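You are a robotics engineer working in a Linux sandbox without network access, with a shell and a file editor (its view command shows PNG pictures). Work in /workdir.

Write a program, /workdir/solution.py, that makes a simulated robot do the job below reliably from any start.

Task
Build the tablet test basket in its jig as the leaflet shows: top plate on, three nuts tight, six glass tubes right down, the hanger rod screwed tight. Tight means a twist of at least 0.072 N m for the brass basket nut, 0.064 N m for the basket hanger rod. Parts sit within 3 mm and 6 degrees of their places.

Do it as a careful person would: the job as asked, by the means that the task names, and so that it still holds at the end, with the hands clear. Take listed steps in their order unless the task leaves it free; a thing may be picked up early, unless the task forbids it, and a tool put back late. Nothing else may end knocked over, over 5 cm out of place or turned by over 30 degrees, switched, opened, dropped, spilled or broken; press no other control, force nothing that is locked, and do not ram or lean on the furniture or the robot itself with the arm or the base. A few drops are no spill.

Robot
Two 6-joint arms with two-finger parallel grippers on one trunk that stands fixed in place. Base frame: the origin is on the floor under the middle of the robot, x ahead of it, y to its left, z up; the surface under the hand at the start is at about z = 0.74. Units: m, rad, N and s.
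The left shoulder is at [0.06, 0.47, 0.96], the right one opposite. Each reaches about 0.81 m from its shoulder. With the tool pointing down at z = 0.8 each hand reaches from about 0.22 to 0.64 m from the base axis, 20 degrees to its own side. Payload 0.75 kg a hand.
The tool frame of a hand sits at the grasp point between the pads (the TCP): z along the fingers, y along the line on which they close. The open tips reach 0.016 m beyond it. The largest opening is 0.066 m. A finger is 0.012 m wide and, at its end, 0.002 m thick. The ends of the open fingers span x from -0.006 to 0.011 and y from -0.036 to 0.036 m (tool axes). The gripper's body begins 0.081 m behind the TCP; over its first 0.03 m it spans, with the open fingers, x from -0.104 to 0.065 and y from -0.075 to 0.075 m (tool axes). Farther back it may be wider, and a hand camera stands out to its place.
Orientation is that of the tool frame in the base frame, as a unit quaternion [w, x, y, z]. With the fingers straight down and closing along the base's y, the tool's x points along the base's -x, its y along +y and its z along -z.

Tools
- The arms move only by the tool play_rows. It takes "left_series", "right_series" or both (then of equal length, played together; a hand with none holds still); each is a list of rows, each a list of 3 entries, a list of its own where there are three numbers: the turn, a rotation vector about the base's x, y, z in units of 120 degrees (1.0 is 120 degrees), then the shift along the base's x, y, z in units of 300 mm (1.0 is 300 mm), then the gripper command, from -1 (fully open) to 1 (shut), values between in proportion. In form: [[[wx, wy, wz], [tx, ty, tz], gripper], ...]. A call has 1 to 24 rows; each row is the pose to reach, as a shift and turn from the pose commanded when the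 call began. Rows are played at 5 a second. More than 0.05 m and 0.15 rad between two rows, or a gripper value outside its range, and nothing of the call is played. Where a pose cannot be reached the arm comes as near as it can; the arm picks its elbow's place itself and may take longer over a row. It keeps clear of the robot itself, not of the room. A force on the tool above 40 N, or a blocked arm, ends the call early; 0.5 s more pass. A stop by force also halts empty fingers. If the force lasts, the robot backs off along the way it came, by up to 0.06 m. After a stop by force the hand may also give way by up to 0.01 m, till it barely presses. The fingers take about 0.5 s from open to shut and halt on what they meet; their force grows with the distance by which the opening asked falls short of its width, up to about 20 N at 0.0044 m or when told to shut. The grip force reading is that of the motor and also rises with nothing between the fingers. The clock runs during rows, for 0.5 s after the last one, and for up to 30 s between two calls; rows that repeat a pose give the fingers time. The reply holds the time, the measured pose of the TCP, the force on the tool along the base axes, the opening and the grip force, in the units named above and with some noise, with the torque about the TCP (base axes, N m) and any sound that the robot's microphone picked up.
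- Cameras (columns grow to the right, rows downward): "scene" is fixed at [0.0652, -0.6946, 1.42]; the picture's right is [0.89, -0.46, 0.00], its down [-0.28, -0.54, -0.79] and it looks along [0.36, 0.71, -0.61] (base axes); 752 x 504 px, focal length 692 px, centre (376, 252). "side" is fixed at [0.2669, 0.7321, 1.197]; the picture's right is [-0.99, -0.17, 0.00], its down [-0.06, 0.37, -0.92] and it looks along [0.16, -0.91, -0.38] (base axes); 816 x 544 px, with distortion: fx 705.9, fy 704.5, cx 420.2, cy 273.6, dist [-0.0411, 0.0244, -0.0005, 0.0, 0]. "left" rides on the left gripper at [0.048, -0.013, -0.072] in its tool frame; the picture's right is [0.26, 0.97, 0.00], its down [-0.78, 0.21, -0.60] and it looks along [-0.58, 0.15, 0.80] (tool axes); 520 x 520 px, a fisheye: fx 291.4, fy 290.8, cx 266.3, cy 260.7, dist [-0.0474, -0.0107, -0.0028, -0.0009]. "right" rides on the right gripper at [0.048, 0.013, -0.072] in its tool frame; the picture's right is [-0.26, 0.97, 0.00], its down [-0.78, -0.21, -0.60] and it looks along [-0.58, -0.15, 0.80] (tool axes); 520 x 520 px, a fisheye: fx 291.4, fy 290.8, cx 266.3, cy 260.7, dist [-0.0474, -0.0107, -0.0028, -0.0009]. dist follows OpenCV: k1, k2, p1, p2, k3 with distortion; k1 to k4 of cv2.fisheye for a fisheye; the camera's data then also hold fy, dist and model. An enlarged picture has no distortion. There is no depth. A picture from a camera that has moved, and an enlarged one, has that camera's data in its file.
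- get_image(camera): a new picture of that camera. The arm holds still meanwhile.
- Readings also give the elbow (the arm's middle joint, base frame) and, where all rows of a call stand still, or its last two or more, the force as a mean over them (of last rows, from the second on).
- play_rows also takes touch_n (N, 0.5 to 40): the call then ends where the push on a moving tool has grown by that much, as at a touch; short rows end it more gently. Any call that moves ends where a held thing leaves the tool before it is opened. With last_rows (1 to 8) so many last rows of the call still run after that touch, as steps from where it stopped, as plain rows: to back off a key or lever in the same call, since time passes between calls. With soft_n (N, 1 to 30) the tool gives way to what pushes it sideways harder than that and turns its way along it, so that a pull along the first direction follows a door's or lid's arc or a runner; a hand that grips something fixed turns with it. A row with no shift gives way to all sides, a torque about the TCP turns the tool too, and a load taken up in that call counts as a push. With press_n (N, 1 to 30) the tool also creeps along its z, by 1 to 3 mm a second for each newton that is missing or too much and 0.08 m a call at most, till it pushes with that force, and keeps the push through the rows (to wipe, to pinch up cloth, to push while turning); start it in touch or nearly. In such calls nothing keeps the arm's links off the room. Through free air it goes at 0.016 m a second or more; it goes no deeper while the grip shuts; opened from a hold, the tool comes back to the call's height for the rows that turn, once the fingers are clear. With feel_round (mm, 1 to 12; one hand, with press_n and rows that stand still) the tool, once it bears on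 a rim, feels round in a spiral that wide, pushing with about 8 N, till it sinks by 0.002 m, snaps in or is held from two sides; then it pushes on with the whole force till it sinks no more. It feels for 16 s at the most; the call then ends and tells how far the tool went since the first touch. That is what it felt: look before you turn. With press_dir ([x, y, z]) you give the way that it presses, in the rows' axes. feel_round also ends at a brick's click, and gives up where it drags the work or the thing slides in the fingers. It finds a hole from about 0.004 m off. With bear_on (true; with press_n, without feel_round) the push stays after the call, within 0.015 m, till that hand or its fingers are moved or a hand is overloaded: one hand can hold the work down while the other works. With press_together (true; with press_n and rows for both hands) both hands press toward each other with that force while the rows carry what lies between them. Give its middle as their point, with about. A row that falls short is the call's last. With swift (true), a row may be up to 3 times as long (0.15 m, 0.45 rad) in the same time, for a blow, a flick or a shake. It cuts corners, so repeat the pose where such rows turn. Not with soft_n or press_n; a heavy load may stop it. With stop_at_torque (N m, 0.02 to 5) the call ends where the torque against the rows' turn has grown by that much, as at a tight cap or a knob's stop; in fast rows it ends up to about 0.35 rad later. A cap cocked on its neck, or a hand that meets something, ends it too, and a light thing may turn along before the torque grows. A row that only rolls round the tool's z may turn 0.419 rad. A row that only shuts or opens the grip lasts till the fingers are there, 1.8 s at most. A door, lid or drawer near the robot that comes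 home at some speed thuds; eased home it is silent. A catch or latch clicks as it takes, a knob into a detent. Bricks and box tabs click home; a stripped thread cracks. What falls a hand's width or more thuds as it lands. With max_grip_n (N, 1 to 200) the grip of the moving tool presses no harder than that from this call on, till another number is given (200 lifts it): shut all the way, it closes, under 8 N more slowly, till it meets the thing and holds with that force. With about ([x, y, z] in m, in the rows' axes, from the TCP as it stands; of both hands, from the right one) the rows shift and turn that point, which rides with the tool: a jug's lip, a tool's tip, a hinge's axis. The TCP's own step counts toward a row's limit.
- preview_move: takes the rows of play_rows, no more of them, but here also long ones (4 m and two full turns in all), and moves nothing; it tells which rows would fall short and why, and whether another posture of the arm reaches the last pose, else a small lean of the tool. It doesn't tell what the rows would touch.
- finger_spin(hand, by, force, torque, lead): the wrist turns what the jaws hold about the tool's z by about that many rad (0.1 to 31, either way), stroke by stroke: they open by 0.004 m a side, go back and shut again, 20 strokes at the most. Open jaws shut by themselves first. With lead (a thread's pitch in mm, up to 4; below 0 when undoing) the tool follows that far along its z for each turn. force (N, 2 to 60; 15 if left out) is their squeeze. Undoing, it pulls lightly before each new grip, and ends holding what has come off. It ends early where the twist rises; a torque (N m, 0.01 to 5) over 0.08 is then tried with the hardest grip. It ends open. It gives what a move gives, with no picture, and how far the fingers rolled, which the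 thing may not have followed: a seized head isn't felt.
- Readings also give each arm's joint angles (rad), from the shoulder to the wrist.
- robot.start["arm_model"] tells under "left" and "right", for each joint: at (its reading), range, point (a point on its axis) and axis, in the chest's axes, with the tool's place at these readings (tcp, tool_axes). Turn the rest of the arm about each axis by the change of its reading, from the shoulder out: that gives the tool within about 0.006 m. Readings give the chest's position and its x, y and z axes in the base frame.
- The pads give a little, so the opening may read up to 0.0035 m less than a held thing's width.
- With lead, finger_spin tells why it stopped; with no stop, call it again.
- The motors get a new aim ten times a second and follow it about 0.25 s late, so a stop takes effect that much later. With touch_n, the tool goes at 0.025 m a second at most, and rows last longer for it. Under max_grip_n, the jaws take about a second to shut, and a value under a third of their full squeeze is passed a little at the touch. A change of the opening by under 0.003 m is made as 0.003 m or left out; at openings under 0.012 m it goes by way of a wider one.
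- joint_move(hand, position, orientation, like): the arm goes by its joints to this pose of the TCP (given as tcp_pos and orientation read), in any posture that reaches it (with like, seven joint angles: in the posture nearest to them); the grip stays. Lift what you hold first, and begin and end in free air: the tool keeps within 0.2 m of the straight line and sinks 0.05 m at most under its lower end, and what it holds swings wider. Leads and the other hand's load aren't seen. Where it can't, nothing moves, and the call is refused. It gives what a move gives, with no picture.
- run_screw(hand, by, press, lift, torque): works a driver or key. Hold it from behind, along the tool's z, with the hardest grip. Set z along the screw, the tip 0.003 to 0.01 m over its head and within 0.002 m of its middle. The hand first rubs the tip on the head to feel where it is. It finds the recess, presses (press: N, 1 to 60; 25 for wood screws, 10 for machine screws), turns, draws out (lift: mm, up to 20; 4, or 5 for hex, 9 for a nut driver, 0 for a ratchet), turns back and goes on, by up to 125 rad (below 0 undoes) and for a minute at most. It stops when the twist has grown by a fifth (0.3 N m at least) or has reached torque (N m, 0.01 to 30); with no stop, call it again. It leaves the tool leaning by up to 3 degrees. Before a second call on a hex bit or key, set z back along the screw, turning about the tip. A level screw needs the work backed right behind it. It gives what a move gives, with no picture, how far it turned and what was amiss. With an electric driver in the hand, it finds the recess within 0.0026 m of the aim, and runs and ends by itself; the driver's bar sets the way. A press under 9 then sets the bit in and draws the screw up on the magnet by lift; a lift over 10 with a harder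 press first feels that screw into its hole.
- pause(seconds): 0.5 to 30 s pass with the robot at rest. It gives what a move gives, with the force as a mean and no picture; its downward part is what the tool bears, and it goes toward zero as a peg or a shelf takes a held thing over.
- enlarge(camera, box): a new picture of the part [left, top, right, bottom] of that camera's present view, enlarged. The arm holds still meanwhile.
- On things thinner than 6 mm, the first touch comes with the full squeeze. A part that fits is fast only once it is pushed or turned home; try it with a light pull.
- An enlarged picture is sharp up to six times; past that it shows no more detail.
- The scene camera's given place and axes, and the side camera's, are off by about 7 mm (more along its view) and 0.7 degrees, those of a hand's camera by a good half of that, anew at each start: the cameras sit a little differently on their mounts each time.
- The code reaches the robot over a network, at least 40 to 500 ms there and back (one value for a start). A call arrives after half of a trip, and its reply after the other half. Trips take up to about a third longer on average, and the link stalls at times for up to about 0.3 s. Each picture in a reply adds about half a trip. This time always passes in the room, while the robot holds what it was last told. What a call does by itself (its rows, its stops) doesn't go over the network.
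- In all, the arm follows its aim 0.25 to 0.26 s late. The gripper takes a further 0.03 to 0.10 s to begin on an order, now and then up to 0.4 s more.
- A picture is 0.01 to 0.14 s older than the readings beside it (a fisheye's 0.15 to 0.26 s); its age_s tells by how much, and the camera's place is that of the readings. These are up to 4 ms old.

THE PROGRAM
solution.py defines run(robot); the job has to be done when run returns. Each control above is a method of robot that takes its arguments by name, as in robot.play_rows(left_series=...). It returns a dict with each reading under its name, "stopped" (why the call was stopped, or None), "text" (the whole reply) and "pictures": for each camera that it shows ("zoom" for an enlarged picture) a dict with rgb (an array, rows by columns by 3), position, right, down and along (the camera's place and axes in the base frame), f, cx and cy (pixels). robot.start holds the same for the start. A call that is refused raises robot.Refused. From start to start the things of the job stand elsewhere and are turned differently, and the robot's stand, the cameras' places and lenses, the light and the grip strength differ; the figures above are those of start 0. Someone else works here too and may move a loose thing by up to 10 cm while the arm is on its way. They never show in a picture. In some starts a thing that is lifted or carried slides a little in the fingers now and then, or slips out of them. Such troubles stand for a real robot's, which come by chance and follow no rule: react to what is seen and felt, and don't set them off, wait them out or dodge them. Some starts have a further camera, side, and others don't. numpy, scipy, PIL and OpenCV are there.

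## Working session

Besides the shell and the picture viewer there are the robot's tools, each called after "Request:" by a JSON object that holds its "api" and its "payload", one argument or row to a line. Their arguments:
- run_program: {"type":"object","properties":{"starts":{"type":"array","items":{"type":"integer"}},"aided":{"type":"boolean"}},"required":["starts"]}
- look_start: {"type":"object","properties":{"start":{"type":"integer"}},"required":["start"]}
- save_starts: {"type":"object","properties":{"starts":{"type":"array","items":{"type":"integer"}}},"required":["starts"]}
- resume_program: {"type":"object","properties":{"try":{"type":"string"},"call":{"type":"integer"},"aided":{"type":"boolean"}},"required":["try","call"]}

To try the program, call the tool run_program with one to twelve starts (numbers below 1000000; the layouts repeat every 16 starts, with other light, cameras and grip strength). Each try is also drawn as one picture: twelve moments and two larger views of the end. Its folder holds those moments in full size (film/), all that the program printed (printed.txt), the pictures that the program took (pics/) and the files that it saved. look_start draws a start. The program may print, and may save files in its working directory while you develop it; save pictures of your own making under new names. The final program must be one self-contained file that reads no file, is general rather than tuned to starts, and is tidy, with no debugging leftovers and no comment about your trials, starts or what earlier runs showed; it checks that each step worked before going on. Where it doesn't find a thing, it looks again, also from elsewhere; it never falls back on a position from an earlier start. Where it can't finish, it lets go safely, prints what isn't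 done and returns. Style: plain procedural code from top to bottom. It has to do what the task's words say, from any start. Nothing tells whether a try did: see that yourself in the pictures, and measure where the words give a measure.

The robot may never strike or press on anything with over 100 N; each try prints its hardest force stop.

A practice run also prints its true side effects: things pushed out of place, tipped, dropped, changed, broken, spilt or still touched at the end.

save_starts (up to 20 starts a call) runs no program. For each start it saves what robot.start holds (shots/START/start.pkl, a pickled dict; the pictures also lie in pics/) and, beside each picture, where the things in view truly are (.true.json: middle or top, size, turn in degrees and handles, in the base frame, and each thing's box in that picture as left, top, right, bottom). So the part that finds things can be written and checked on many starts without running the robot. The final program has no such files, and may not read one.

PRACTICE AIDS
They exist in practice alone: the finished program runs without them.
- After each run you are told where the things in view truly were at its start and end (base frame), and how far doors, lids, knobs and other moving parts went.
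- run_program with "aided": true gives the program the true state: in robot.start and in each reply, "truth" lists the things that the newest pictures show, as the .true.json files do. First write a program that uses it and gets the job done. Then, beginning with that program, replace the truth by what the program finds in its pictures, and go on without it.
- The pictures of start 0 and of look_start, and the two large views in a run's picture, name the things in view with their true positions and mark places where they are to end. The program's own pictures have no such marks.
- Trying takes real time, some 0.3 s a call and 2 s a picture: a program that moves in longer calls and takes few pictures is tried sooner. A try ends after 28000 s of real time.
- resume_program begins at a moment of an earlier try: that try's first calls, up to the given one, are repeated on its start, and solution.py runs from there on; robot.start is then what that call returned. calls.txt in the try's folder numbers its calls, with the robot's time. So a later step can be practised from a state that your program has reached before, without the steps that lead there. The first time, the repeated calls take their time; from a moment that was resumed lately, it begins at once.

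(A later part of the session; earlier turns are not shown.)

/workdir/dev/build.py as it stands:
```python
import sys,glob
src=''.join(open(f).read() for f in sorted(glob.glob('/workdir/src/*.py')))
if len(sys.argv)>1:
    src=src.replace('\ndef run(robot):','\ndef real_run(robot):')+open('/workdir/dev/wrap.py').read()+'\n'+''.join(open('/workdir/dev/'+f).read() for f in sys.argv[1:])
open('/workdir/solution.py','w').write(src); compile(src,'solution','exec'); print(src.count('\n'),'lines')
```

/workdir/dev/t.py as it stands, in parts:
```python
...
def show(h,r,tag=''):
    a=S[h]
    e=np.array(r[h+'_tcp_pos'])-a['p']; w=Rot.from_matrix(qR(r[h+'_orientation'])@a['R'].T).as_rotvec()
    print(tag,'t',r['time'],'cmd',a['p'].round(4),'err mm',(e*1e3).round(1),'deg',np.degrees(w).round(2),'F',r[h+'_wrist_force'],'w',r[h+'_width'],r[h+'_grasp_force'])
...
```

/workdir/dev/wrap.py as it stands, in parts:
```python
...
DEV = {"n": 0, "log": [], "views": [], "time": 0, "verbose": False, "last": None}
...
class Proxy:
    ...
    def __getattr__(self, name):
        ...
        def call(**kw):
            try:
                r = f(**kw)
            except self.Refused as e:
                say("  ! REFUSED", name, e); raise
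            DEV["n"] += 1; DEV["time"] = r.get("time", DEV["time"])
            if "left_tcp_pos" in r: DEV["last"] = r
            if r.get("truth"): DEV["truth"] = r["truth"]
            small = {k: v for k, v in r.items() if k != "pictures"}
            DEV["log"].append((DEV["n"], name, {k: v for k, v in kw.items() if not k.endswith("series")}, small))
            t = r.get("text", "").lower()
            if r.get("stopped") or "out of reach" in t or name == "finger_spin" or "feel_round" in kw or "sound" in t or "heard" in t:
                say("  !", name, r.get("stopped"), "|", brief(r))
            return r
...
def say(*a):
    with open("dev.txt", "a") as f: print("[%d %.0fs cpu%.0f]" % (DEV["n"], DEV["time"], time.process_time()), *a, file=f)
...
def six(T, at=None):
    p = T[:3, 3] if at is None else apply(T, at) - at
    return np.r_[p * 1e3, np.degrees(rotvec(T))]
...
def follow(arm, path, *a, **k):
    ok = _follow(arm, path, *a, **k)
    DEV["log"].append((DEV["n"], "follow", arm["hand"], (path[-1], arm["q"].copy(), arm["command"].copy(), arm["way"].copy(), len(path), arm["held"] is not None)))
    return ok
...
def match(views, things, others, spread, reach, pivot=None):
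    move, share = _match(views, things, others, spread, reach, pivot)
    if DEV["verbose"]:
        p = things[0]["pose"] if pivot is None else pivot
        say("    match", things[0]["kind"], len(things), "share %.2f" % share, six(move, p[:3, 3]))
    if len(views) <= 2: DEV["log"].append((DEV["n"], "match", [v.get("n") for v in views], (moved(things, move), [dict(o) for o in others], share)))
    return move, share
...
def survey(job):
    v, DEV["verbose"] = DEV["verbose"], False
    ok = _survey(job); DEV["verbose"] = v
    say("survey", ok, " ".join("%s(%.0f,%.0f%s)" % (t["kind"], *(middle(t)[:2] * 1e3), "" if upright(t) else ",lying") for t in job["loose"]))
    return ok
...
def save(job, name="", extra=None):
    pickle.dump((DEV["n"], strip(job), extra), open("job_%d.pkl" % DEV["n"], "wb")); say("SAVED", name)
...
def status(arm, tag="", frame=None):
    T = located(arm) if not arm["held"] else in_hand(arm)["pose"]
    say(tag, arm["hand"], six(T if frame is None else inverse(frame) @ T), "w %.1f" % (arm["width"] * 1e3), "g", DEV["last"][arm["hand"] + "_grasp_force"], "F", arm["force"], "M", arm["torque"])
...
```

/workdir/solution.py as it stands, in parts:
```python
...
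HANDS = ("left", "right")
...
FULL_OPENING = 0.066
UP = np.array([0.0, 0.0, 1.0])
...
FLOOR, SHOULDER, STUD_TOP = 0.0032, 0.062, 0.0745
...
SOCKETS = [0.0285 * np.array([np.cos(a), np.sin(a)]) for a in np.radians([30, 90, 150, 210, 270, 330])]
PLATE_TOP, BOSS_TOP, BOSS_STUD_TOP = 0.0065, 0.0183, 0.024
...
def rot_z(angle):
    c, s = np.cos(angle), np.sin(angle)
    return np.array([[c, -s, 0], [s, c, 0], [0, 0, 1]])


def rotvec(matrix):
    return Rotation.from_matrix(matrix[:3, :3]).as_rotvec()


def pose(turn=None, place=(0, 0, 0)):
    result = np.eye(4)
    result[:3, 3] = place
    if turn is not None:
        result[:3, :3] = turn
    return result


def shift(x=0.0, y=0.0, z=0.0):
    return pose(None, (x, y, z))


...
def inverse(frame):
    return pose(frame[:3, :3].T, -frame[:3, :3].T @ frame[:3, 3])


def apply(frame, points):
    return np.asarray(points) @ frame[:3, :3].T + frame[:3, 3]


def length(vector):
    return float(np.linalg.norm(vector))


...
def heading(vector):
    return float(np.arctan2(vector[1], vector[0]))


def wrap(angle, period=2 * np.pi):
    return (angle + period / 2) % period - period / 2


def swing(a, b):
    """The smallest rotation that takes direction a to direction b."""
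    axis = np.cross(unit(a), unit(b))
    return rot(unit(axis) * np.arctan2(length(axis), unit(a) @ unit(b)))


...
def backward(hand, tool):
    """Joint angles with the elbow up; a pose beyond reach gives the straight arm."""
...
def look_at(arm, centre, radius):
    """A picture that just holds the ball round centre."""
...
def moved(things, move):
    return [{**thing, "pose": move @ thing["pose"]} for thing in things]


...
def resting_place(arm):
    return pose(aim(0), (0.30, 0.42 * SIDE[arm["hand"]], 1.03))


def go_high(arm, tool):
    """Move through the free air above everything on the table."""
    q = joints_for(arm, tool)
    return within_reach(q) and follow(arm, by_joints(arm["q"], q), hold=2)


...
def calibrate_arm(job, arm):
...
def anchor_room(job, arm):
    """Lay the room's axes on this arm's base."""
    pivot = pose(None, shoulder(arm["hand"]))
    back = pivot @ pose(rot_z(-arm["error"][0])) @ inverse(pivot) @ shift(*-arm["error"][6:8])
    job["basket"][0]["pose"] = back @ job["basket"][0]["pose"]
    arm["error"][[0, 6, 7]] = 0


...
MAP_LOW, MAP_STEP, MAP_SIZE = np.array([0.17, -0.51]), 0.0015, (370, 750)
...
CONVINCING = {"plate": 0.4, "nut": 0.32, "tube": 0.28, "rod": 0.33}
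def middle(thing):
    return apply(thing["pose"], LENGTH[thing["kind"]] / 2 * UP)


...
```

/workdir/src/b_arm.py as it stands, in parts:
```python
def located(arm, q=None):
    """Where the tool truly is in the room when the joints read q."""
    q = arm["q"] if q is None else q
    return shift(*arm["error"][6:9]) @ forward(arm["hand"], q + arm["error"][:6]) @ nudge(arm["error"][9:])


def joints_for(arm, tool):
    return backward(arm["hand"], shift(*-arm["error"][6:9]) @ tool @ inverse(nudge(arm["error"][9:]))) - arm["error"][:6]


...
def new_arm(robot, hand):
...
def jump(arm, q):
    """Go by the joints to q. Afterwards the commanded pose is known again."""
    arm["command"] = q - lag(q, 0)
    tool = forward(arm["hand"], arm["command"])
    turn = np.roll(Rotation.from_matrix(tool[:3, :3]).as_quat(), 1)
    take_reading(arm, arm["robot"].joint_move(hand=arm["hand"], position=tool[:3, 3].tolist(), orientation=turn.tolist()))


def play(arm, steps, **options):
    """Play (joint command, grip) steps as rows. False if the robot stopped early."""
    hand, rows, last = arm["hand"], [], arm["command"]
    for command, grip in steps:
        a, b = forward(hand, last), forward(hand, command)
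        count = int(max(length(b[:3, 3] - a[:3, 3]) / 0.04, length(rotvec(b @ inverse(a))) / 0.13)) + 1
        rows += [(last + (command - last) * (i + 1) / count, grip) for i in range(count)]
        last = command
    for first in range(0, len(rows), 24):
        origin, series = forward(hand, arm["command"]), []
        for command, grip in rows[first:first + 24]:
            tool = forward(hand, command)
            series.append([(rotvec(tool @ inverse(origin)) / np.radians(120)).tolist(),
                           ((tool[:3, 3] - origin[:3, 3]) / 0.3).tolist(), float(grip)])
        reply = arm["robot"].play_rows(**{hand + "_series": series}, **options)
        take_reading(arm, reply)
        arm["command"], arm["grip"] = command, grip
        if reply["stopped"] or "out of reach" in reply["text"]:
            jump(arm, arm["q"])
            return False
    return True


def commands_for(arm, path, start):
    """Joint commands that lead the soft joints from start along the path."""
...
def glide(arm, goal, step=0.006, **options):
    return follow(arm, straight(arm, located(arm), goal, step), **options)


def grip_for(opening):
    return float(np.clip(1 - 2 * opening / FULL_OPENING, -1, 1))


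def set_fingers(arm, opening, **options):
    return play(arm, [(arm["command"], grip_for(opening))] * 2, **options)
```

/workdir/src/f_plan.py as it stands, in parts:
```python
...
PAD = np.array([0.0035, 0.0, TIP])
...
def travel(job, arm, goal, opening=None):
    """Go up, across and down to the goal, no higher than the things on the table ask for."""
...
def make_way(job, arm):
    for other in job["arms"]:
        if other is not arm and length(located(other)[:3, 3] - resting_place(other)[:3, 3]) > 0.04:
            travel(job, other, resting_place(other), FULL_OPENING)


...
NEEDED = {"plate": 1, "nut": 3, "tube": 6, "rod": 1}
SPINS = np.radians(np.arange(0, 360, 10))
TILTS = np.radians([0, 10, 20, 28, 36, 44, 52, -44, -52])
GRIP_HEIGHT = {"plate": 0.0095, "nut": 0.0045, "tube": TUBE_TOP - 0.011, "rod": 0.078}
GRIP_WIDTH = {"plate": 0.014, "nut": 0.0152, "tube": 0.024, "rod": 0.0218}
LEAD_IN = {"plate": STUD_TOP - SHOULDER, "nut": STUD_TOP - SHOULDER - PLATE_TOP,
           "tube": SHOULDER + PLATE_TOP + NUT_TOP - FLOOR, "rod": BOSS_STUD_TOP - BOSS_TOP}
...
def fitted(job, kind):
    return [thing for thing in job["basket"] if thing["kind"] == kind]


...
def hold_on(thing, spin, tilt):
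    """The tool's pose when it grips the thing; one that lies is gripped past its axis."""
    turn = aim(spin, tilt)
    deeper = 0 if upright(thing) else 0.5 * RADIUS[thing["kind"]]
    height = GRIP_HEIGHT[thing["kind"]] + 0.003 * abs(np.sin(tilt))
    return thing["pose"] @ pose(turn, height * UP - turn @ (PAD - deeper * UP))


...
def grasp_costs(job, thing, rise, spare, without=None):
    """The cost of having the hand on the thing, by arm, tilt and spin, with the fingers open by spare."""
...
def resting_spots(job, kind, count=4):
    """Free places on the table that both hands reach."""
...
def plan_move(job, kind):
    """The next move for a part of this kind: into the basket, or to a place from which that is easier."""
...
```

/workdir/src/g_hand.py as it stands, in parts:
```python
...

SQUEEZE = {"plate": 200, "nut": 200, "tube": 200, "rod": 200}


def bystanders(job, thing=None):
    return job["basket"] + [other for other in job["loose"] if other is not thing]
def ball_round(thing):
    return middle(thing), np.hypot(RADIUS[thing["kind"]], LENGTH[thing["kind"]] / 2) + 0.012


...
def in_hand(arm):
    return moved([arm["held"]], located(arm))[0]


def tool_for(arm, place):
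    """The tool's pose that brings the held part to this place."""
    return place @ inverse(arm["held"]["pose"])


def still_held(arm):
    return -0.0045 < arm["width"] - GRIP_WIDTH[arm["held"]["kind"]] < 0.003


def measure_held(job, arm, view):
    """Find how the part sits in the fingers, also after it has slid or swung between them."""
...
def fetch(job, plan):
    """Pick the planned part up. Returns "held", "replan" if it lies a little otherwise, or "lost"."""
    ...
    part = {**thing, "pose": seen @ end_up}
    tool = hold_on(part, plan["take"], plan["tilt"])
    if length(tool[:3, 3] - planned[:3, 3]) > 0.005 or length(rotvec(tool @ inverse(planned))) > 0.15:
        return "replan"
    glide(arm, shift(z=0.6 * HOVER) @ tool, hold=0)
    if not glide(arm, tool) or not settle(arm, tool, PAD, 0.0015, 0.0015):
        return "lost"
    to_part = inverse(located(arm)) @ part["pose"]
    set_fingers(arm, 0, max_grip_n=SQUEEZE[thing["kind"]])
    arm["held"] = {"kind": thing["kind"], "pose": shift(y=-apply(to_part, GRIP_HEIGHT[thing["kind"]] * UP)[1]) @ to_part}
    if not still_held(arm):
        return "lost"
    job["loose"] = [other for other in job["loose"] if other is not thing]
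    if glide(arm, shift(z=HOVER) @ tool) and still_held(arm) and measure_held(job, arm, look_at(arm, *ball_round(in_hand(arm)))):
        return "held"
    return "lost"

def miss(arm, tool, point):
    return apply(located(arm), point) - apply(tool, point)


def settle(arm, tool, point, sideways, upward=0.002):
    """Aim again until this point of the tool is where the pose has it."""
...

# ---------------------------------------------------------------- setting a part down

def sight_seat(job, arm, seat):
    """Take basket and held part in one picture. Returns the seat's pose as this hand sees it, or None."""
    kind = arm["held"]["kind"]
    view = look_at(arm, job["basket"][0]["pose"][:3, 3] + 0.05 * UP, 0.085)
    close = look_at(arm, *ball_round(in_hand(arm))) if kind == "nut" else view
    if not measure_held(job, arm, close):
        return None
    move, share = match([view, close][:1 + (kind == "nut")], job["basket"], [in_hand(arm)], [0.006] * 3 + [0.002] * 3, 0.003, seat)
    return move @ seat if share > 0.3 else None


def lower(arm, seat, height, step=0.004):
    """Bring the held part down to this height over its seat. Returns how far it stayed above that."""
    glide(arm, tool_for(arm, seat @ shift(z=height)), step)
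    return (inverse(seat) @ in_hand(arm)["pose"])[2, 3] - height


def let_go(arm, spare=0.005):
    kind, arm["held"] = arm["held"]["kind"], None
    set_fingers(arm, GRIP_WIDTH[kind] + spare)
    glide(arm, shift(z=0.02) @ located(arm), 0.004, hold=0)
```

```bash
cd /workdir; python3 - <<'EOF'
p='src/g_hand.py'; s=open(p).read()
s=s[:s.index('# ---------------------------------------------------------------- setting a part down')]
s=s.replace('SQUEEZE = {"plate": 200, "nut": 200, "tube": 200, "rod": 200}\n\n\n','').replace(', max_grip_n=SQUEEZE[thing["kind"]]','')
s+='''# ---------------------------------------------------------------- setting a part down

THREAD = {"nut": 0.0042, "rod": 0.0042}
ENTRY = {"plate": LEAD_IN["plate"], "nut": LEAD_IN["nut"], "rod": LEAD_IN["rod"], "tube": SHOULDER + PLATE_TOP - FLOOR}


def basket_move(job, views, pivot, also=()):
    """How the jig and its plate are displaced in these pictures, or None if they don't show."""
    move, share = match(views, job["basket"][:2], job["basket"][2:] + list(also), [0.006] * 3 + [0.002] * 3, 0.003, pivot)
    return move if share > 0.3 else None


def basket_views(job, arm, thing):
    wide = look_at(arm, job["basket"][0]["pose"][:3, 3] + 0.05 * UP, 0.07)
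    return [wide] if thing["kind"] == "plate" else [wide, look_at(arm, *ball_round(thing))]


def sight_seat(job, arm, seat):
    """Take basket and held part from the same place. Returns the seat's pose as this hand sees it, or None."""
    views = basket_views(job, arm, in_hand(arm))
    move = basket_move(job, views, seat, [in_hand(arm)]) if measure_held(job, arm, views[-1]) else None
    return None if move is None else move @ seat


def inspect(job, arm, thing):
    """The pose in which a part that was let go sits on the basket, or None if it isn't there."""
    views = basket_views(job, arm, thing)
    move = basket_move(job, views, thing["pose"], [thing])
    if move is None:
        return None
    spread = [0.02, 0.02, 0.02 * (thing["kind"] == "plate"), 0.002, 0.002, 0.002]
    fits = [(*match(views, moved([thing], move @ shift(z=z)), moved(job["basket"], move), spread, 0.002), z) for z in (0, 0.004)]
    better, share, z = max(fits, key=lambda result: result[1])
    return inverse(move) @ better @ move @ shift(z=z) @ thing["pose"] if share > 0.7 * CONVINCING[thing["kind"]] else None


def lower(arm, seat, height, step=0.004):
    """Bring the held part to this height over its seat. Returns how far it stayed above that."""
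    glide(arm, tool_for(arm, seat @ shift(z=height)), step)
    return (inverse(seat) @ in_hand(arm)["pose"])[2, 3] - height


def line_up(arm, seat, height, step=0.004):
    lower(arm, seat, height, step)
    return settle(arm, tool_for(arm, seat @ shift(z=height)), arm["held"]["pose"][:3, 3], 0.0007, 0.0015)


def let_go(arm, spare=0.005):
    set_fingers(arm, GRIP_WIDTH[arm["held"]["kind"]] + spare)
    arm["held"] = None
    glide(arm, shift(z=0.022) @ located(arm), 0.006)


def through_hole(job, seat):
    """A tube's seat, leaning so that it passes through the middle of the plate's hole."""
    holes = apply(job["basket"][1]["pose"], [[*socket, PLATE_TOP / 2] for socket in SOCKETS]) - seat[:3, 3]
    return pose(swing(UP, min(holes, key=length)) @ seat[:3, :3], seat[:3, 3])


def enter(job, arm, seat, seen, early):
    """One try at bringing the held part from above its seat down into it."""
    kind = arm["held"]["kind"]
    line_up(arm, seen, ENTRY[kind] + 0.0035)
    if kind in THREAD:
        lower(arm, seen, THREAD[kind] - 0.002, 0.003)
    elif lower(arm, seen, ENTRY[kind] - 0.007) > 0.004:
        return False
    elif kind == "plate":
        lower(arm, seen, -0.001)
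    else:
        for _ in range(3):
            line_up(arm, seen, 0.011, 0.008)
            if lower(arm, seen, early - 0.001, 0.003) + early - 0.001 < 0.005:
                return True
        return False
    seen = sight_seat(job, arm, seat)
    if seen is None:
        return False
    foot = (inverse(seen) @ in_hand(arm)["pose"])[:3, 3]
    return length(foot[:2]) < (0.0013 if kind in THREAD else 0.0025) and foot[2] < THREAD.get(kind, 0.002) + 0.0012


def insert(job, plan):
    """Put the held part into its seat and let go. True if it is seen to be there."""
    arm, kind = plan["arm"], plan["thing"]["kind"]
    seat = through_hole(job, plan["goal"]) if kind == "tube" else plan["goal"]
    above = seat @ shift(z=LEAD_IN[kind] + 0.008)
    travel(job, arm, tool_for(arm, above))
    for _ in range(5):
        seen = sight_seat(job, arm, seat) if still_held(arm) else None
        if seen is None:
            return False
        if enter(job, arm, seat, seen, plan["early"]):
            break
        lower(arm, seen, LEAD_IN[kind] + 0.008, 0.008)
    else:
        return False
    let_go(arm)
    thing = {"kind": kind, "pose": seat @ shift(z=THREAD.get(kind, 0))}
    sits = inspect(job, arm, thing)
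    if sits is None or length(middle({**thing, "pose": sits}) - middle(thing)) > 0.0035:
        return False
    if kind == "plate":
        thing["pose"] = pose(rot_z(heading(sits[:, 0])), [*sits[:2, 3], seat[2, 3]])
    job["basket"].append(thing)
    return True


def stand_on_table(job, arm, place):
    """Set the held part down on the table."""
    travel(job, arm, tool_for(arm, shift(z=0.02) @ place))
    if not still_held(arm) or not measure_held(job, arm, look_at(arm, *ball_round(in_hand(arm)))):
        return False
    glide(arm, tool_for(arm, shift(z=0.008) @ place))
    glide(arm, tool_for(arm, shift(z=-0.002) @ place), 0.003)
    thing = in_hand(arm)
    let_go(arm, 0.012)
    job["loose"].append({**thing, "pose": pose(place[:3, :3], [*thing["pose"][:2, 3], place[2, 3]])})
    return True
'''
open(p,'w').write(s)
p='src/b_arm.py'; s=open(p).read()
s=s.replace('''    hand, rows, last = arm["hand"], [], arm["command"]
''','''    hand, rows, last, pace = arm["hand"], [], arm["command"], 3.3 if options.get("swift") else 1
''').replace('count = int(max(length(b[:3, 3] - a[:3, 3]) / 0.04, length(rotvec(b @ inverse(a))) / 0.13)) + 1','count = int(max(length(b[:3, 3] - a[:3, 3]) / 0.04, length(rotvec(b @ inverse(a))) / 0.13) / pace) + 1')
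s=s.replace('''            jump(arm, arm["q"])
            return False''','''            arm["stopped"] = reply["stopped"] or "out of reach"
            jump(arm, arm["q"])
            return False''')
open(p,'w').write(s)
p='src/f_plan.py'; s=open(p).read()
s=s.replace('"nut": 0.0045, "tube"','"nut": 0.005, "tube"')
open(p,'w').write(s)
EOF
cat > src/h_screw.py <<'EOF'


# ---------------------------------------------------------------- screwing

PITCH = 0.0007
TWIST = 0.1
STROKE_SPARE = 0.008
BEAR_DOWN = 0.0015


def plan_strokes(job, thing, seat):
    """The arm, tilt and range of spins with which the thing is best screwed down, or None."""
    rest = {**job, "basket": [other for other in job["basket"] if other is not thing]}
    costs = grasp_costs(rest, {**thing, "pose": seat}, 0.015, STROKE_SPARE)
    step, best = SPINS[1], (np.inf, None)
    for arm, tilt, first in np.ndindex(costs.shape):
        for count in range(3, 28):
            worst = costs[arm, tilt].take(range(first, first + count + 1), mode="wrap").max()
            if worst == np.inf:
                break
            cost = 14 / (count * step) + 0.4 * worst
            if cost < best[0]:
                best = (cost, (job["arms"][arm], TILTS[tilt], (first + count) * step, first * step))
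    return best[1]


def sweep(arm, thing, tilt, start, end, step):
    """The joints that carry the fingers round the thing from one (spin, height) to another."""
    count = int(abs(end[0] - start[0]) / step) + 1
    return [joints_for(arm, hold_on(moved([thing], shift(z=z))[0], spin, tilt)) for spin, z in np.linspace(start, end, count + 1)[1:]]


def regrip(arm, thing, tilt, start, end):
    """Open, swing to the other spin and shut. True if the fingers are then on the thing."""
    wide = grip_for(GRIP_WIDTH[thing["kind"]] + STROKE_SPARE)
    commands = commands_for(arm, sweep(arm, thing, tilt, start, end, 0.41 / (1 + 1.5 * abs(np.sin(tilt)))), arm["q"])
    steps = [(arm["command"], wide)] + [(command, wide) for command in commands + commands[-1:] * 2] + [(commands[-1], 1)]
    return play(arm, steps, swift=True) and abs(arm["width"] - GRIP_WIDTH[thing["kind"]]) < 0.004


def turn(arm, thing, tilt, start, end, step):
    """Turn the gripped thing. Returns the spin that the fingers got to, and whether the twist stopped them."""
    free = follow(arm, sweep(arm, thing, tilt, start, end, step), swift=step > 0.12, stop_at_torque=TWIST)
    now = heading((inverse(thing["pose"]) @ located(arm))[:3, 1]) - np.pi / 2
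    between_ends = (start[0] + end[0]) / 2
    return between_ends + wrap(now - between_ends), not free and "torque" in arm["stopped"]


def screw_down(job, thing):
    """Screw a part that sits on its thread down till it is tight."""
    kind, height = thing["kind"], THREAD[thing["kind"]]
    seat = pose(None, thing["pose"][:3, 3] - height * UP)
    strokes = plan_strokes(job, thing, seat)
    if strokes is None:
        return False
    arm, tilt, first, last = strokes
    spin = (first + last) / 2
    make_way(job, arm)
    travel(job, arm, shift(z=height + 0.02) @ hold_on({**thing, "pose": seat}, spin, tilt), GRIP_WIDTH[kind] + STROKE_SPARE)
    move = basket_move(job, basket_views(job, arm, thing), seat)
    if move is None:
        return False
    axis = {"kind": kind, "pose": pose(None, apply(move, seat[:3, 3]))}
    glide(arm, shift(z=height) @ hold_on(axis, spin, tilt))
    stops = 0
    for _ in range(int(60 / (first - last)) + 6):
        grip_at = first if stops == 0 else first - (first - last) / 2 * (stops % 2)
        if not regrip(arm, axis, tilt, (spin, height), (grip_at, height)):
            break
        goal = last if stops == 0 else max(last, grip_at - 0.7)
        step = 0.05 if stops else (0.3 if height > 0.0012 else 0.2) / (1 + 1.5 * abs(np.sin(tilt)))
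        sink = PITCH * (grip_at - goal) / (2 * np.pi)
        spin, stopped = turn(arm, axis, tilt, (grip_at, height - BEAR_DOWN), (goal, max(height - sink, 0) - BEAR_DOWN), step)
        height = max(height - PITCH * (grip_at - spin) / (2 * np.pi), 0)
        stops = stops + 1 if stopped else 0
        if stops == 3:
            break
    arm["held"] = axis
    let_go(arm, STROKE_SPARE)
    job["basket"] = [other for other in job["basket"] if other is not thing]
    sits = inspect(job, arm, {**thing, "pose": seat})
    job["basket"].append(thing)
    thing["pose"] = seat
    thing["tight"] = stops == 3 and sits is not None and sits[2, 3] - seat[2, 3] < 0.002
    return thing["tight"]
EOF
cat > src/i_run.py <<'EOF'


# ---------------------------------------------------------------- the job

def prepare(job):
    for arm in job["arms"]:
        jump(arm, backward(arm["hand"], resting_place(arm)))
    for arm in job["arms"]:
        if not calibrate_arm(job, arm):
            return False
        if arm is job["arms"][0]:
            anchor_room(job, arm)
            go_high(arm, resting_place(arm))
    survey(job)
    return True


def free_hand(job, arm):
    """After a setback: set down what the hand still holds, and lift it clear."""
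    if arm["held"] and still_held(arm):
        spots = resting_spots(job, arm["held"]["kind"])
        place = pose(rot_z(heading(in_hand(arm)["pose"][:, 0])), spots[0][:3, 3])
        stand_on_table(job, arm, place)
    arm["held"] = None
    set_fingers(arm, min(arm["width"] + 0.008, FULL_OPENING))
    glide(arm, shift(z=0.03) @ located(arm))


def move_one(job, kind):
    """Make one move with a part of this kind. False if the table has to be looked at again."""
    plan = plan_move(job, kind)
    if plan is None:
        return False
    arm, outcome = plan["arm"], fetch(job, plan)
    if outcome == "replan" or outcome == "held" and (insert(job, plan) if plan["final"] else stand_on_table(job, arm, plan["goal"])):
        return True
    free_hand(job, arm)
    return False


def fit_all(job, kind):
    setbacks = 0
    for _ in range(8 * NEEDED[kind] + 8):
        for thing in fitted(job, kind):
            if kind in THREAD and not thing.get("tight") and not screw_down(job, thing):
                return False
        if len(fitted(job, kind)) == NEEDED[kind] or setbacks > 4:
            break
        if not move_one(job, kind):
            setbacks += 1
            survey(job)
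    return len(fitted(job, kind)) == NEEDED[kind]


def run(robot):
    job = {"arms": [new_arm(robot, hand) for hand in HANDS], "basket": [], "loose": [], "surveys": 0,
           "free": np.zeros(MAP_SIZE[::-1], np.float32)}
    done = prepare(job) and all(fit_all(job, kind) for kind in NEEDED)
    make_way(job, None)
    print("The basket is built." if done else "Not done.")
EOF
cat > dev/tr.py <<'EOF'
# tracing of the main functions
def _trace(name, after=None, before=None):
    f = globals()[name]
    def g(*a, **k):
        if before: before(*a, **k)
        r = f(*a, **k)
        if after: after(r, *a, **k)
        return r
    globals()[name] = g
def tell_plan(p, job, kind):
    if p is None: say("PLAN", kind, "NONE"); return
    say("PLAN", kind, p["arm"]["hand"], "final" if p["final"] else "relay", "tilt %.0f cost %.1f" % (np.degrees(p["tilt"]), p["cost"]), "from", np.round(middle(p["thing"]) * 1e3), "to", np.round(p["goal"][:3, 3] * 1e3), p.get("early"))
def near_truth(kind):
    name = {"nut": "nut", "rod": "hanger rod", "tube": "glass", "plate": "top plate"}[kind]
    return [(t["centre"], t["yaw"], t["tilt"]) for t in DEV["last"].get("truth", DEV.get("truth", [])) if name in t["name"] and t["centre"][2] > (0.79 if kind == "tube" else 0.81)]
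def shares(k):
    return ["%.2f" % l[3][2] for l in DEV["log"][-8:] if l[1] == "match"][-k:]
def checkpoint(job, *a):
    DEV["job"] = job
    if DEV["log"] and [l for l in DEV["log"] if l[1] in ("play_rows", "enlarge", "joint_move")]: save(job)
_trace("plan_move", tell_plan)
_trace("prepare", before=lambda job: DEV.update(job=job))
_trace("move_one", lambda r, job, kind: say("move_one", r), checkpoint)
_trace("screw_down", lambda r, job, thing: say("screw_down", r, near_truth(thing["kind"])), checkpoint)
_trace("find_again", lambda r, job, arm, thing: say("  find_again", None if r is None else six(r @ inverse(thing["pose"]), middle(thing)), shares(2 if thing["kind"] == "plate" else 1)))
_trace("fetch", lambda r, job, plan: say("  fetch", r, "w %.1f" % (plan["arm"]["width"] * 1e3), "g", DEV["last"][plan["arm"]["hand"] + "_grasp_force"]))
_trace("measure_held", lambda r, job, arm, view: say("    held", r, six(inverse(DEV["old"]) @ arm["held"]["pose"]), shares(2)), lambda job, arm, view: DEV.update(old=arm["held"]["pose"]))
_trace("sight_seat", lambda r, job, arm, seat: say("    seat", None if r is None else (six(inverse(seat) @ r), "part", six(inverse(r) @ in_hand(arm)["pose"])), shares(1)))
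_trace("lower", lambda r, arm, seat, height, *a: status(arm, "    lower %.1f" % (height * 1e3), seat))
_trace("settle", lambda r, arm, tool, point, *a: say("    settle", r, miss(arm, tool, point) * 1e3))
_trace("enter", lambda r, job, arm, *a: say("  enter", r, near_truth(arm["held"]["kind"])))
_trace("inspect", lambda r, job, arm, thing: say("  inspect", None if r is None else six(inverse(thing["pose"]) @ r), shares(3), near_truth(thing["kind"])))
_trace("plan_strokes", lambda r, *a: say("STROKES", r and (r[0]["hand"], np.degrees(r[1:]))))
def _tell_stroke(r, arm, thing, tilt, start, end, *a):
    off = miss(arm, hold_on(moved([thing], shift(z=end[1]))[0], r[0] if a else end[0], tilt), PAD) * 1e3
    say("    turn" if a else "    regrip", (round(start[0] - r[0], 2), r[1]) if a else r, "h %.1f" % (end[1] * 1e3), off, "w %.1f" % (arm["width"] * 1e3), "F", arm["force"], "Mz %.2f roll %.2f" % (arm["torque"][2], arm["torque"] @ located(arm)[:3, 2]), near_truth(thing["kind"]) if a else "")
_trace("regrip", _tell_stroke); _trace("turn", _tell_stroke)
_trace("calibrate_arm", lambda r, job, arm: say("calibrated", arm["hand"], r, len(arm["fixes"])))
EOF
cat > dev/full.py <<'EOF'
def main(robot):
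    real_run(robot)
EOF
sed -i 's/^    say(arm\["hand"\], "fix".*/    if DEV["verbose"]: say(arm["hand"], "fix", len(arm["fixes"]), six(inverse(job["basket"][0]["pose"]) @ seen))/' dev/wrap.py
sed -i 's/say("  !", name, r.get("stopped"), "|", brief(r))/say("  !", name, r.get("stopped") or brief(r))/' dev/wrap.py
cd dev; python3 build.py tr.py full.py; python3 -m pyflakes ../solution.py 2>/dev/null | head; grep -n "sound\|heard" -i ../runs/01[3-8]*/dev.txt | head -3
```

```text
1604 lines
```

Request:
{"api": "run_program", "payload": {
  "starts": [5,7,12,13,3,6],
  "aided": true
}}

```text
start 5: the program ran to its end; ended at 1078 s after 752 calls; force stops 0; side effects: none; picture: runs/019_start5/film.png
truly, at the start (base frame, m): basket top plate middle [0.293, 0.216, 0.752], turned 9.0 degrees; glass basket tube middle [0.277, -0.105, 0.787], turned -83.0 degrees; glass basket tube middle [0.283, -0.157, 0.787], turned -83.0 degrees; glass basket tube middle [0.289, -0.209, 0.787], turned -83.0 degrees; glass basket tube middle [0.484, 0.064, 0.779], turned -36.0 degrees; glass basket tube middle [0.471, -0.144, 0.779], turned 156.0 degrees; glass basket tube middle [0.348, -0.202, 0.787], turned -83.0 degrees; brass basket nut middle [0.452, 0.419, 0.746], turned -151.0 degrees; brass basket nut middle [0.388, 0.3, 0.746], turned 9.0 degrees; brass basket nut middle [0.284, 0.11, 0.746], turned 99.0 degrees; basket hanger rod middle [0.461, 0.193, 0.79], turned 88.0 degrees; basket frame middle [0.392, 0.08, 0.788], turned -90.0 degrees; tube draining board middle [0.313, -0.154, 0.751], turned -83.0 degrees; basket leaflet middle [0.633, -0.024, 0.873], turned -88.0 degrees; hanger stand middle [0.461, 0.193, 0.753], turned -92.0 degrees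; red hose plug middle [0.318, 0.555, 0.747], turned -180.0 degrees
truly, at the end (base frame, m): basket top plate middle [0.392, 0.08, 0.83], turned 30.0 degrees; glass basket tube middle [0.367, 0.066, 0.798], turned -63.0 degrees; glass basket tube middle [0.417, 0.065, 0.798], turned -150.0 degrees; glass basket tube middle [0.417, 0.094, 0.798], turned -103.0 degrees; glass basket tube middle [0.392, 0.052, 0.798], turned -127.0 degrees; glass basket tube middle [0.367, 0.095, 0.798], turned 179.0 degrees; glass basket tube middle [0.392, 0.108, 0.798], turned 16.0 degrees; brass basket nut middle [0.433, 0.08, 0.831], turned 163.0 degrees; brass basket nut middle [0.371, 0.115, 0.831], turned -21.0 degrees; brass basket nut middle [0.371, 0.044, 0.831], turned 64.0 degrees; basket hanger rod middle [0.461, 0.193, 0.79], turned 88.0 degrees; red hose plug middle [0.318, 0.555, 0.747], turned -180.0 degrees; blue hose plug middle [0.28, 0.573, 0.747], turned -180.0 degrees; yellow hose plug middle [0.204, 0.551, 0.747], turned -180.0 degrees; white hose plug middle [0.242, 0.577, 0.747], turned -180.0 degrees; tube draining board middle [0.313, -0.153, 0.751], turned -83.0 degrees
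Not done.

start 7: the program ran to its end; ended at 1714 s after 884 calls; force stops 0; side effects: none; picture: runs/019_start7/film.png
truly, at the start (base frame, m): basket top plate middle [0.363, 0.112, 0.752], turned 109.0 degrees; glass basket tube middle [0.322, -0.201, 0.787], turned 144.0 degrees; glass basket tube middle [0.307, -0.261, 0.787], turned -64.0 degrees; glass basket tube middle [0.362, -0.391, 0.779], turned 68.0 degrees; glass basket tube middle [0.535, -0.16, 0.779], turned 20.0 degrees; glass basket tube middle [0.361, -0.234, 0.787], turned -64.0 degrees; glass basket tube middle [0.384, -0.281, 0.787], turned -64.0 degrees; brass basket nut middle [0.485, 0.27, 0.746], turned 73.0 degrees; brass basket nut middle [0.495, 0.197, 0.746], turned -80.0 degrees; brass basket nut middle [0.479, 0.068, 0.746], turned 105.0 degrees; basket hanger rod middle [0.565, -0.021, 0.79], turned 96.0 degrees; basket frame middle [0.442, -0.07, 0.788], turned -90.0 degrees; hanger stand middle [0.565, -0.021, 0.753], turned -84.0 degrees; red hose plug middle [0.368, 0.405, 0.747], turned 180.0 degrees; blue hose plug middle [0.33, 0.423, 0.747], turned 180.0 degrees; basket leaflet middle [0.71, 0.015, 0.873], turned -90.0 degrees
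truly, at the end (base frame, m): basket top plate middle [0.442, -0.07, 0.83], turned 150.0 degrees; glass basket tube middle [0.442, -0.098, 0.798], turned 103.0 degrees; glass basket tube middle [0.467, -0.084, 0.798], turned -46.0 degrees; glass basket tube middle [0.467, -0.056, 0.798], turned 37.0 degrees; glass basket tube middle [0.418, -0.056, 0.798], turned 12.0 degrees; glass basket tube middle [0.442, -0.041, 0.798], turned 21.0 degrees; glass basket tube middle [0.418, -0.084, 0.798], turned -13.0 degrees; brass basket nut middle [0.422, -0.034, 0.831], turned 23.0 degrees; brass basket nut middle [0.422, -0.105, 0.831], turned -171.0 degrees; brass basket nut middle [0.483, -0.07, 0.831], turned 124.0 degrees; basket hanger rod middle [0.565, -0.021, 0.79], turned 96.0 degrees; white hose plug middle [0.292, 0.427, 0.747], turned 180.0 degrees; blue hose plug middle [0.33, 0.423, 0.747], turned 180.0 degrees; yellow hose plug middle [0.254, 0.401, 0.747], turned 180.0 degrees; red hose plug middle [0.368, 0.405, 0.747], turned 180.0 degrees; tube draining board middle [0.334, -0.248, 0.751], turned -64.0 degrees
Not done.

start 12: the program ran to its end; ended at 1629 s after 947 calls; force stops 0; side effects: none; picture: runs/019_start12/film.png
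truly, at the start (base frame, m): basket top plate middle [0.339, 0.189, 0.752], turned -161.0 degrees; glass basket tube middle [0.35, -0.099, 0.787], turned -92.0 degrees; glass basket tube middle [0.349, -0.151, 0.787], turned -92.0 degrees; glass basket tube middle [0.374, -0.279, 0.779], turned 136.0 degrees; glass basket tube middle [0.496, -0.075, 0.779], turned 42.0 degrees; glass basket tube middle [0.409, -0.153, 0.787], turned -92.0 degrees; glass basket tube middle [0.512, -0.216, 0.779], turned -56.0 degrees; brass basket nut middle [0.349, 0.315, 0.746], turned 60.0 degrees; brass basket nut middle [0.563, 0.14, 0.746], turned -20.0 degrees; brass basket nut middle [0.551, 0.076, 0.746], turned -131.0 degrees; basket hanger rod middle [0.579, 0.205, 0.79], turned 100.0 degrees; basket frame middle [0.442, 0.03, 0.788], turned -90.0 degrees; tube draining board middle [0.379, -0.152, 0.751], turned -92.0 degrees; hanger stand middle [0.579, 0.205, 0.753], turned -80.0 degrees; basket leaflet middle [0.711, -0.057, 0.873], turned -89.0 degrees; yellow hose plug middle [0.254, 0.501, 0.747], turned -180.0 degrees
truly, at the end (base frame, m): basket top plate middle [0.442, 0.029, 0.83], turned 151.0 degrees; glass basket tube middle [0.467, 0.044, 0.798], turned -107.0 degrees; glass basket tube middle [0.442, 0.001, 0.798], turned -149.0 degrees; glass basket tube middle [0.262, 0.001, 0.779], turned -71.0 degrees; glass basket tube middle [0.496, -0.075, 0.779], turned 42.0 degrees; glass basket tube middle [0.418, 0.015, 0.798], turned -42.0 degrees; glass basket tube middle [0.467, 0.015, 0.798], turned -7.0 degrees; brass basket nut middle [0.483, 0.03, 0.831], turned 21.0 degrees; brass basket nut middle [0.422, -0.006, 0.831], turned -118.0 degrees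; brass basket nut middle [0.422, 0.065, 0.831], turned -112.0 degrees; basket hanger rod middle [0.579, 0.205, 0.79], turned 100.0 degrees; yellow hose plug middle [0.254, 0.501, 0.747], turned -180.0 degrees; white hose plug middle [0.292, 0.527, 0.747], turned -180.0 degrees; blue hose plug middle [0.33, 0.523, 0.747], turned -180.0 degrees; red hose plug middle [0.368, 0.505, 0.747], turned -180.0 degrees; tube draining board middle [0.379, -0.152, 0.751], turned -92.0 degrees
Not done.

start 13: the program ran to its end; ended at 1863 s after 961 calls; force stops 0; side effects: none; picture: runs/019_start13/film.png
truly, at the start (base frame, m): basket top plate middle [0.358, 0.072, 0.752], turned -173.0 degrees; glass basket tube middle [0.307, -0.029, 0.779], turned 26.0 degrees; glass basket tube middle [0.348, -0.1, 0.779], turned -154.0 degrees; glass basket tube middle [0.595, -0.329, 0.787], turned 58.0 degrees; glass basket tube middle [0.567, -0.122, 0.779], turned 103.0 degrees; glass basket tube middle [0.583, -0.257, 0.787], turned -37.0 degrees; glass basket tube middle [0.63, -0.295, 0.787], turned -65.0 degrees; brass basket nut middle [0.491, 0.299, 0.746], turned 138.0 degrees; brass basket nut middle [0.393, 0.177, 0.746], turned -98.0 degrees; brass basket nut middle [0.444, 0.097, 0.746], turned 168.0 degrees; basket hanger rod middle [0.582, 0.147, 0.79], turned 69.0 degrees; basket frame middle [0.492, -0.02, 0.788], turned -90.0 degrees; hanger stand middle [0.582, 0.147, 0.753], turned -111.0 degrees
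truly, at the end (base frame, m): basket top plate middle [0.492, -0.021, 0.83], turned 150.0 degrees; glass basket tube middle [0.516, -0.034, 0.804], turned 54.0 degrees; glass basket tube middle [0.517, -0.006, 0.798], turned -170.0 degrees; glass basket tube middle [0.595, -0.329, 0.787], turned 58.0 degrees; glass basket tube middle [0.567, -0.122, 0.779], turned 103.0 degrees; glass basket tube middle [0.314, 0.003, 0.779], turned 21.0 degrees; glass basket tube middle [0.63, -0.295, 0.787], turned -65.0 degrees; brass basket nut middle [0.471, -0.056, 0.831], turned 87.0 degrees; brass basket nut middle [0.471, 0.015, 0.831], turned -118.0 degrees; brass basket nut middle [0.533, -0.021, 0.831], turned 101.0 degrees; basket hanger rod middle [0.582, 0.147, 0.79], turned 69.0 degrees; yellow hose plug middle [0.304, 0.451, 0.747], turned 180.0 degrees; white hose plug middle [0.342, 0.477, 0.747], turned 180.0 degrees; blue hose plug middle [0.38, 0.473, 0.747], turned 180.0 degrees; red hose plug middle [0.418, 0.455, 0.747], turned 180.0 degrees; tube draining board middle [0.58, -0.261, 0.751], turned -65.0 degrees
Not done.

start 3: the program ran to its end; ended at 1523 s after 973 calls; force stops 0; side effects: none; picture: runs/019_start3/film.png
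truly, at the start (base frame, m): basket top plate middle [0.355, 0.224, 0.752], turned -42.0 degrees; glass basket tube middle [0.295, 0.049, 0.787], turned 80.0 degrees; glass basket tube middle [0.311, -0.007, 0.787], turned -99.0 degrees; glass basket tube middle [0.303, -0.059, 0.787], turned -99.0 degrees; glass basket tube middle [0.541, 0.014, 0.779], turned -9.0 degrees; glass basket tube middle [0.371, -0.016, 0.787], turned -99.0 degrees; glass basket tube middle [0.607, -0.147, 0.779], turned 4.0 degrees; brass basket nut middle [0.517, 0.41, 0.746], turned 123.0 degrees; brass basket nut middle [0.553, 0.28, 0.746], turned 12.0 degrees; brass basket nut middle [0.448, 0.359, 0.746], turned -138.0 degrees; basket hanger rod middle [0.587, 0.337, 0.79], turned 87.0 degrees; tube draining board middle [0.341, -0.012, 0.751], turned -99.0 degrees; basket frame middle [0.492, 0.13, 0.788], turned -90.0 degrees; hanger stand middle [0.587, 0.337, 0.753], turned -93.0 degrees; basket leaflet middle [0.74, 0.118, 0.873], turned -88.0 degrees
truly, at the end (base frame, m): basket top plate middle [0.493, 0.13, 0.83], turned -91.0 degrees; glass basket tube middle [0.517, 0.115, 0.798], turned 149.0 degrees; glass basket tube middle [0.517, 0.144, 0.798], turned -87.0 degrees; glass basket tube middle [0.468, 0.116, 0.798], turned -69.0 degrees; glass basket tube middle [0.453, 0.001, 0.779], turned -59.0 degrees; glass basket tube middle [0.492, 0.101, 0.798], turned -10.0 degrees; glass basket tube middle [0.607, -0.147, 0.779], turned 4.0 degrees; brass basket nut middle [0.472, 0.094, 0.831], turned 63.0 degrees; brass basket nut middle [0.472, 0.166, 0.831], turned -97.0 degrees; brass basket nut middle [0.533, 0.13, 0.831], turned 53.0 degrees; basket hanger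 rod middle [0.587, 0.337, 0.79], turned 87.0 degrees; yellow hose plug middle [0.304, 0.601, 0.747], turned 180.0 degrees; white hose plug middle [0.342, 0.627, 0.747], turned 180.0 degrees; blue hose plug middle [0.38, 0.623, 0.747], turned 180.0 degrees; red hose plug middle [0.418, 0.605, 0.747], turned 180.0 degrees; hanger stand middle [0.587, 0.337, 0.753], turned -93.0 degrees
Not done.

start 6: the program ran to its end; ended at 337 s after 204 calls; force stops 0; side effects: none; picture: runs/019_start6/film.png
truly, at the start (base frame, m): basket top plate middle [0.366, 0.324, 0.752], turned 20.0 degrees; glass basket tube middle [0.422, 0.027, 0.787], turned -90.0 degrees; glass basket tube middle [0.373, 0.03, 0.779], turned 109.0 degrees; glass basket tube middle [0.359, -0.049, 0.779], turned -62.0 degrees; glass basket tube middle [0.566, 0.075, 0.779], turned 123.0 degrees; glass basket tube middle [0.482, -0.025, 0.787], turned -90.0 degrees; glass basket tube middle [0.619, -0.065, 0.779], turned 64.0 degrees; brass basket nut middle [0.457, 0.351, 0.746], turned 160.0 degrees; brass basket nut middle [0.612, 0.288, 0.746], turned 122.0 degrees; brass basket nut middle [0.544, 0.267, 0.746], turned 113.0 degrees; basket hanger rod middle [0.549, 0.348, 0.79], turned 89.0 degrees; tube draining board middle [0.452, -0.025, 0.751], turned -90.0 degrees; basket frame middle [0.492, 0.18, 0.788], turned -90.0 degrees; hanger stand middle [0.549, 0.348, 0.753], turned -91.0 degrees; red hose plug middle [0.418, 0.655, 0.747], turned -180.0 degrees; yellow hose plug middle [0.304, 0.651, 0.747], turned -180.0 degrees
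truly, at the end (base frame, m): basket top plate middle [0.493, 0.18, 0.83], turned 29.0 degrees; glass basket tube middle [0.422, 0.027, 0.787], turned -90.0 degrees; glass basket tube middle [0.373, 0.03, 0.779], turned 109.0 degrees; glass basket tube middle [0.359, -0.049, 0.779], turned -62.0 degrees; glass basket tube middle [0.566, 0.075, 0.779], turned 123.0 degrees; glass basket tube middle [0.482, -0.025, 0.787], turned -90.0 degrees; glass basket tube middle [0.619, -0.065, 0.779], turned 64.0 degrees; brass basket nut middle [0.533, 0.18, 0.831], turned 94.0 degrees; brass basket nut middle [0.612, 0.288, 0.746], turned 122.0 degrees; brass basket nut middle [0.544, 0.267, 0.746], turned 113.0 degrees; basket hanger rod middle [0.549, 0.348, 0.79], turned 89.0 degrees; yellow hose plug middle [0.304, 0.651, 0.747], turned -180.0 degrees; hanger stand middle [0.549, 0.348, 0.753], turned -91.0 degrees; white hose plug middle [0.342, 0.677, 0.747], turned -180.0 degrees; red hose plug middle [0.418, 0.655, 0.747], turned -180.0 degrees; blue hose plug middle [0.38, 0.673, 0.747], turned -180.0 degrees
Not done.
```

```bash
cd /workdir/runs; for s in 5 7 12 13 3 6; do echo == $s; grep -E "PLAN|move_one|screw_down|survey|STROKES|fetch|enter|Trace|Error|calibrated" 019_start$s/dev.txt | cut -c1-150 | awk '{$3="";print}' | head -90 > /tmp/s$s.txt; wc -l 019_start$s/dev.txt; done; cat /tmp/s5.txt
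```

```text
== 5
291 019_start5/dev.txt
== 7
383 019_start7/dev.txt
== 12
401 019_start12/dev.txt
== 13
413 019_start13/dev.txt
== 3
413 019_start3/dev.txt
== 6
91 019_start6/dev.txt
[23 29s  calibrated left True 7
[45 58s  calibrated right True 7
[100 106s  survey True rod(478,189) nut(404,296) nut(469,415) plate(309,213) tube(500,61) nut(301,107) tube(487,-146) tube(365,-204) tube(300,-1
[100 106s  PLAN plate left final tilt 0 cost 0.0 from [309. 213. 752.] to [408. 77. 818.] 0
[108 122s  fetch held w 12.5 g 32.6
[120 135s  enter True [([0.392, 0.081, 0.83], 31.0, 0)]
[123 138s  move_one True
[123 138s  PLAN nut left final tilt 0 cost 1.0 from [469. 415. 747.] to [449. 77. 824.] 0
[133 151s  fetch held w 13.9 g 32.6
[142 160s  enter True [([0.433, 0.08, 0.835], 176.0, 0)]
[146 163s  move_one True
[146 163s  STROKES ('left', array([ 0., 450., 180.]))
[182 260s  screw_down True [([0.432, 0.08, 0.831], 163.0, 0)]
[182 260s  PLAN nut left final tilt 0 cost 1.0 from [404. 296. 746.] to [388. 113. 824.] 0
[191 273s  fetch held w 14.1 g 33.3
[199 280s  enter True [([0.433, 0.08, 0.831], 163.0, 0), ([0.372, 0.116, 0.835], -2.0, 0)]
[203 283s  move_one True
[203 283s  STROKES ('left', array([ 0., 450., 180.]))
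[239 384s  screw_down True [([0.433, 0.08, 0.831], 162.0, 0), ([0.372, 0.116, 0.831], -21.0, 0)]
[239 384s  PLAN nut left final tilt 0 cost 1.1 from [301. 107. 746.] to [388. 42. 824.] 0
[248 397s  fetch held w 13.9 g 33.3
[256 404s  enter True [([0.432, 0.08, 0.831], 163.0, 0), ([0.371, 0.116, 0.831], -21.0, 0), ([0.371, 0.045, 0.835], 87.0, 0)]
[260 407s  move_one True
[260 407s  STROKES ('left', array([ 0., 440., 170.]))
[296 505s  screw_down True [([0.433, 0.08, 0.831], 162.0, 0), ([0.372, 0.116, 0.831], -22.0, 0), ([0.371, 0.045, 0.831], 63.0, 0)]
[296 505s  PLAN tube left final tilt 10 cost 3.7 from [500. 61. 780.] to [408. 49. 759.] 0.003
[304 520s  fetch held w 23.4 g 33.3
[317 537s  enter True [([0.392, 0.052, 0.798], -127.0, 0)]
[321 540s  move_one True
[321 540s  PLAN tube left final tilt 20 cost 4.4 from [ 293. -108. 787.] to [384. 63. 759.] 0.003
[329 554s  fetch held w 23.8 g 32.6
[336 565s  enter True [([0.367, 0.065, 0.8], -64.0, 1), ([0.392, 0.052, 0.798], -127.0, 0)]
[340 568s  move_one True
[340 568s  PLAN tube left final tilt 28 cost 5.3 from [ 300. -159. 787.] to [433. 63. 759.] 0.003
[350 582s  fetch held w 23.8 g 33.2
[367 603s  enter True [([0.367, 0.066, 0.798], -64.0, 0), ([0.416, 0.066, 0.8], -144.0, 1), ([0.392, 0.052, 0.798], -127.0, 0)]
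[371 605s  move_one True
[371 605s  PLAN tube left final tilt 44 cost 7.1 from [ 305. -211. 787.] to [433. 91. 759.] 0.003
[379 619s  fetch held w 23.8 g 33.0
[388 633s  enter True [([0.367, 0.066, 0.798], -64.0, 0), ([0.417, 0.065, 0.798], -150.0, 0), ([0.416, 0.095, 0.799], -104.0, 1), ([0.392, 0.0
[392 636s  move_one True
[392 636s  PLAN tube right relay tilt 0 cost 5.8 from [ 487. -146. 779.] to [250. -5. 740.] None
[402 655s  fetch held w 23.4 g 33.0
[408 666s  move_one True
[408 666s  PLAN tube left final tilt 10 cost 3.3 from [248. -4. 779.] to [384. 91. 759.] 0.003
[417 682s  fetch held w 23.8 g 32.9
[428 696s  enter True [([0.367, 0.065, 0.798], -64.0, 0), ([0.417, 0.065, 0.798], -150.0, 0), ([0.417, 0.094, 0.798], -103.0, 0), ([0.392, 0.0
[432 698s  move_one True
[432 698s  PLAN tube right relay tilt 0 cost 7.6 from [ 365. -204. 787.] to [250. -5. 740.] None
[444 716s  fetch held w 23.4 g 32.9
[450 725s  move_one True
[450 725s  PLAN tube left final tilt 0 cost 5.1 from [249. -1. 779.] to [408. 106. 759.] 0.003
[458 740s  fetch held w 23.8 g 33.0
[467 755s  enter True [([0.367, 0.066, 0.798], -64.0, 0), ([0.417, 0.065, 0.798], -150.0, 0), ([0.417, 0.094, 0.798], -103.0, 0), ([0.392, 0.0
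[473 761s  move_one False
[528 806s  survey False rod(478,189)
[528 806s  PLAN tube NONE
[528 806s  move_one False
[583 867s  survey False rod(478,189)
[583 867s  PLAN tube NONE
[583 867s  move_one False
[639 934s  survey False rod(478,189)
[639 934s  PLAN tube NONE
[639 934s  move_one False
[695 998s  survey False rod(478,189)
[695 998s  PLAN tube NONE
[695 998s  move_one False
[751 1062s  survey False rod(478,189)
```

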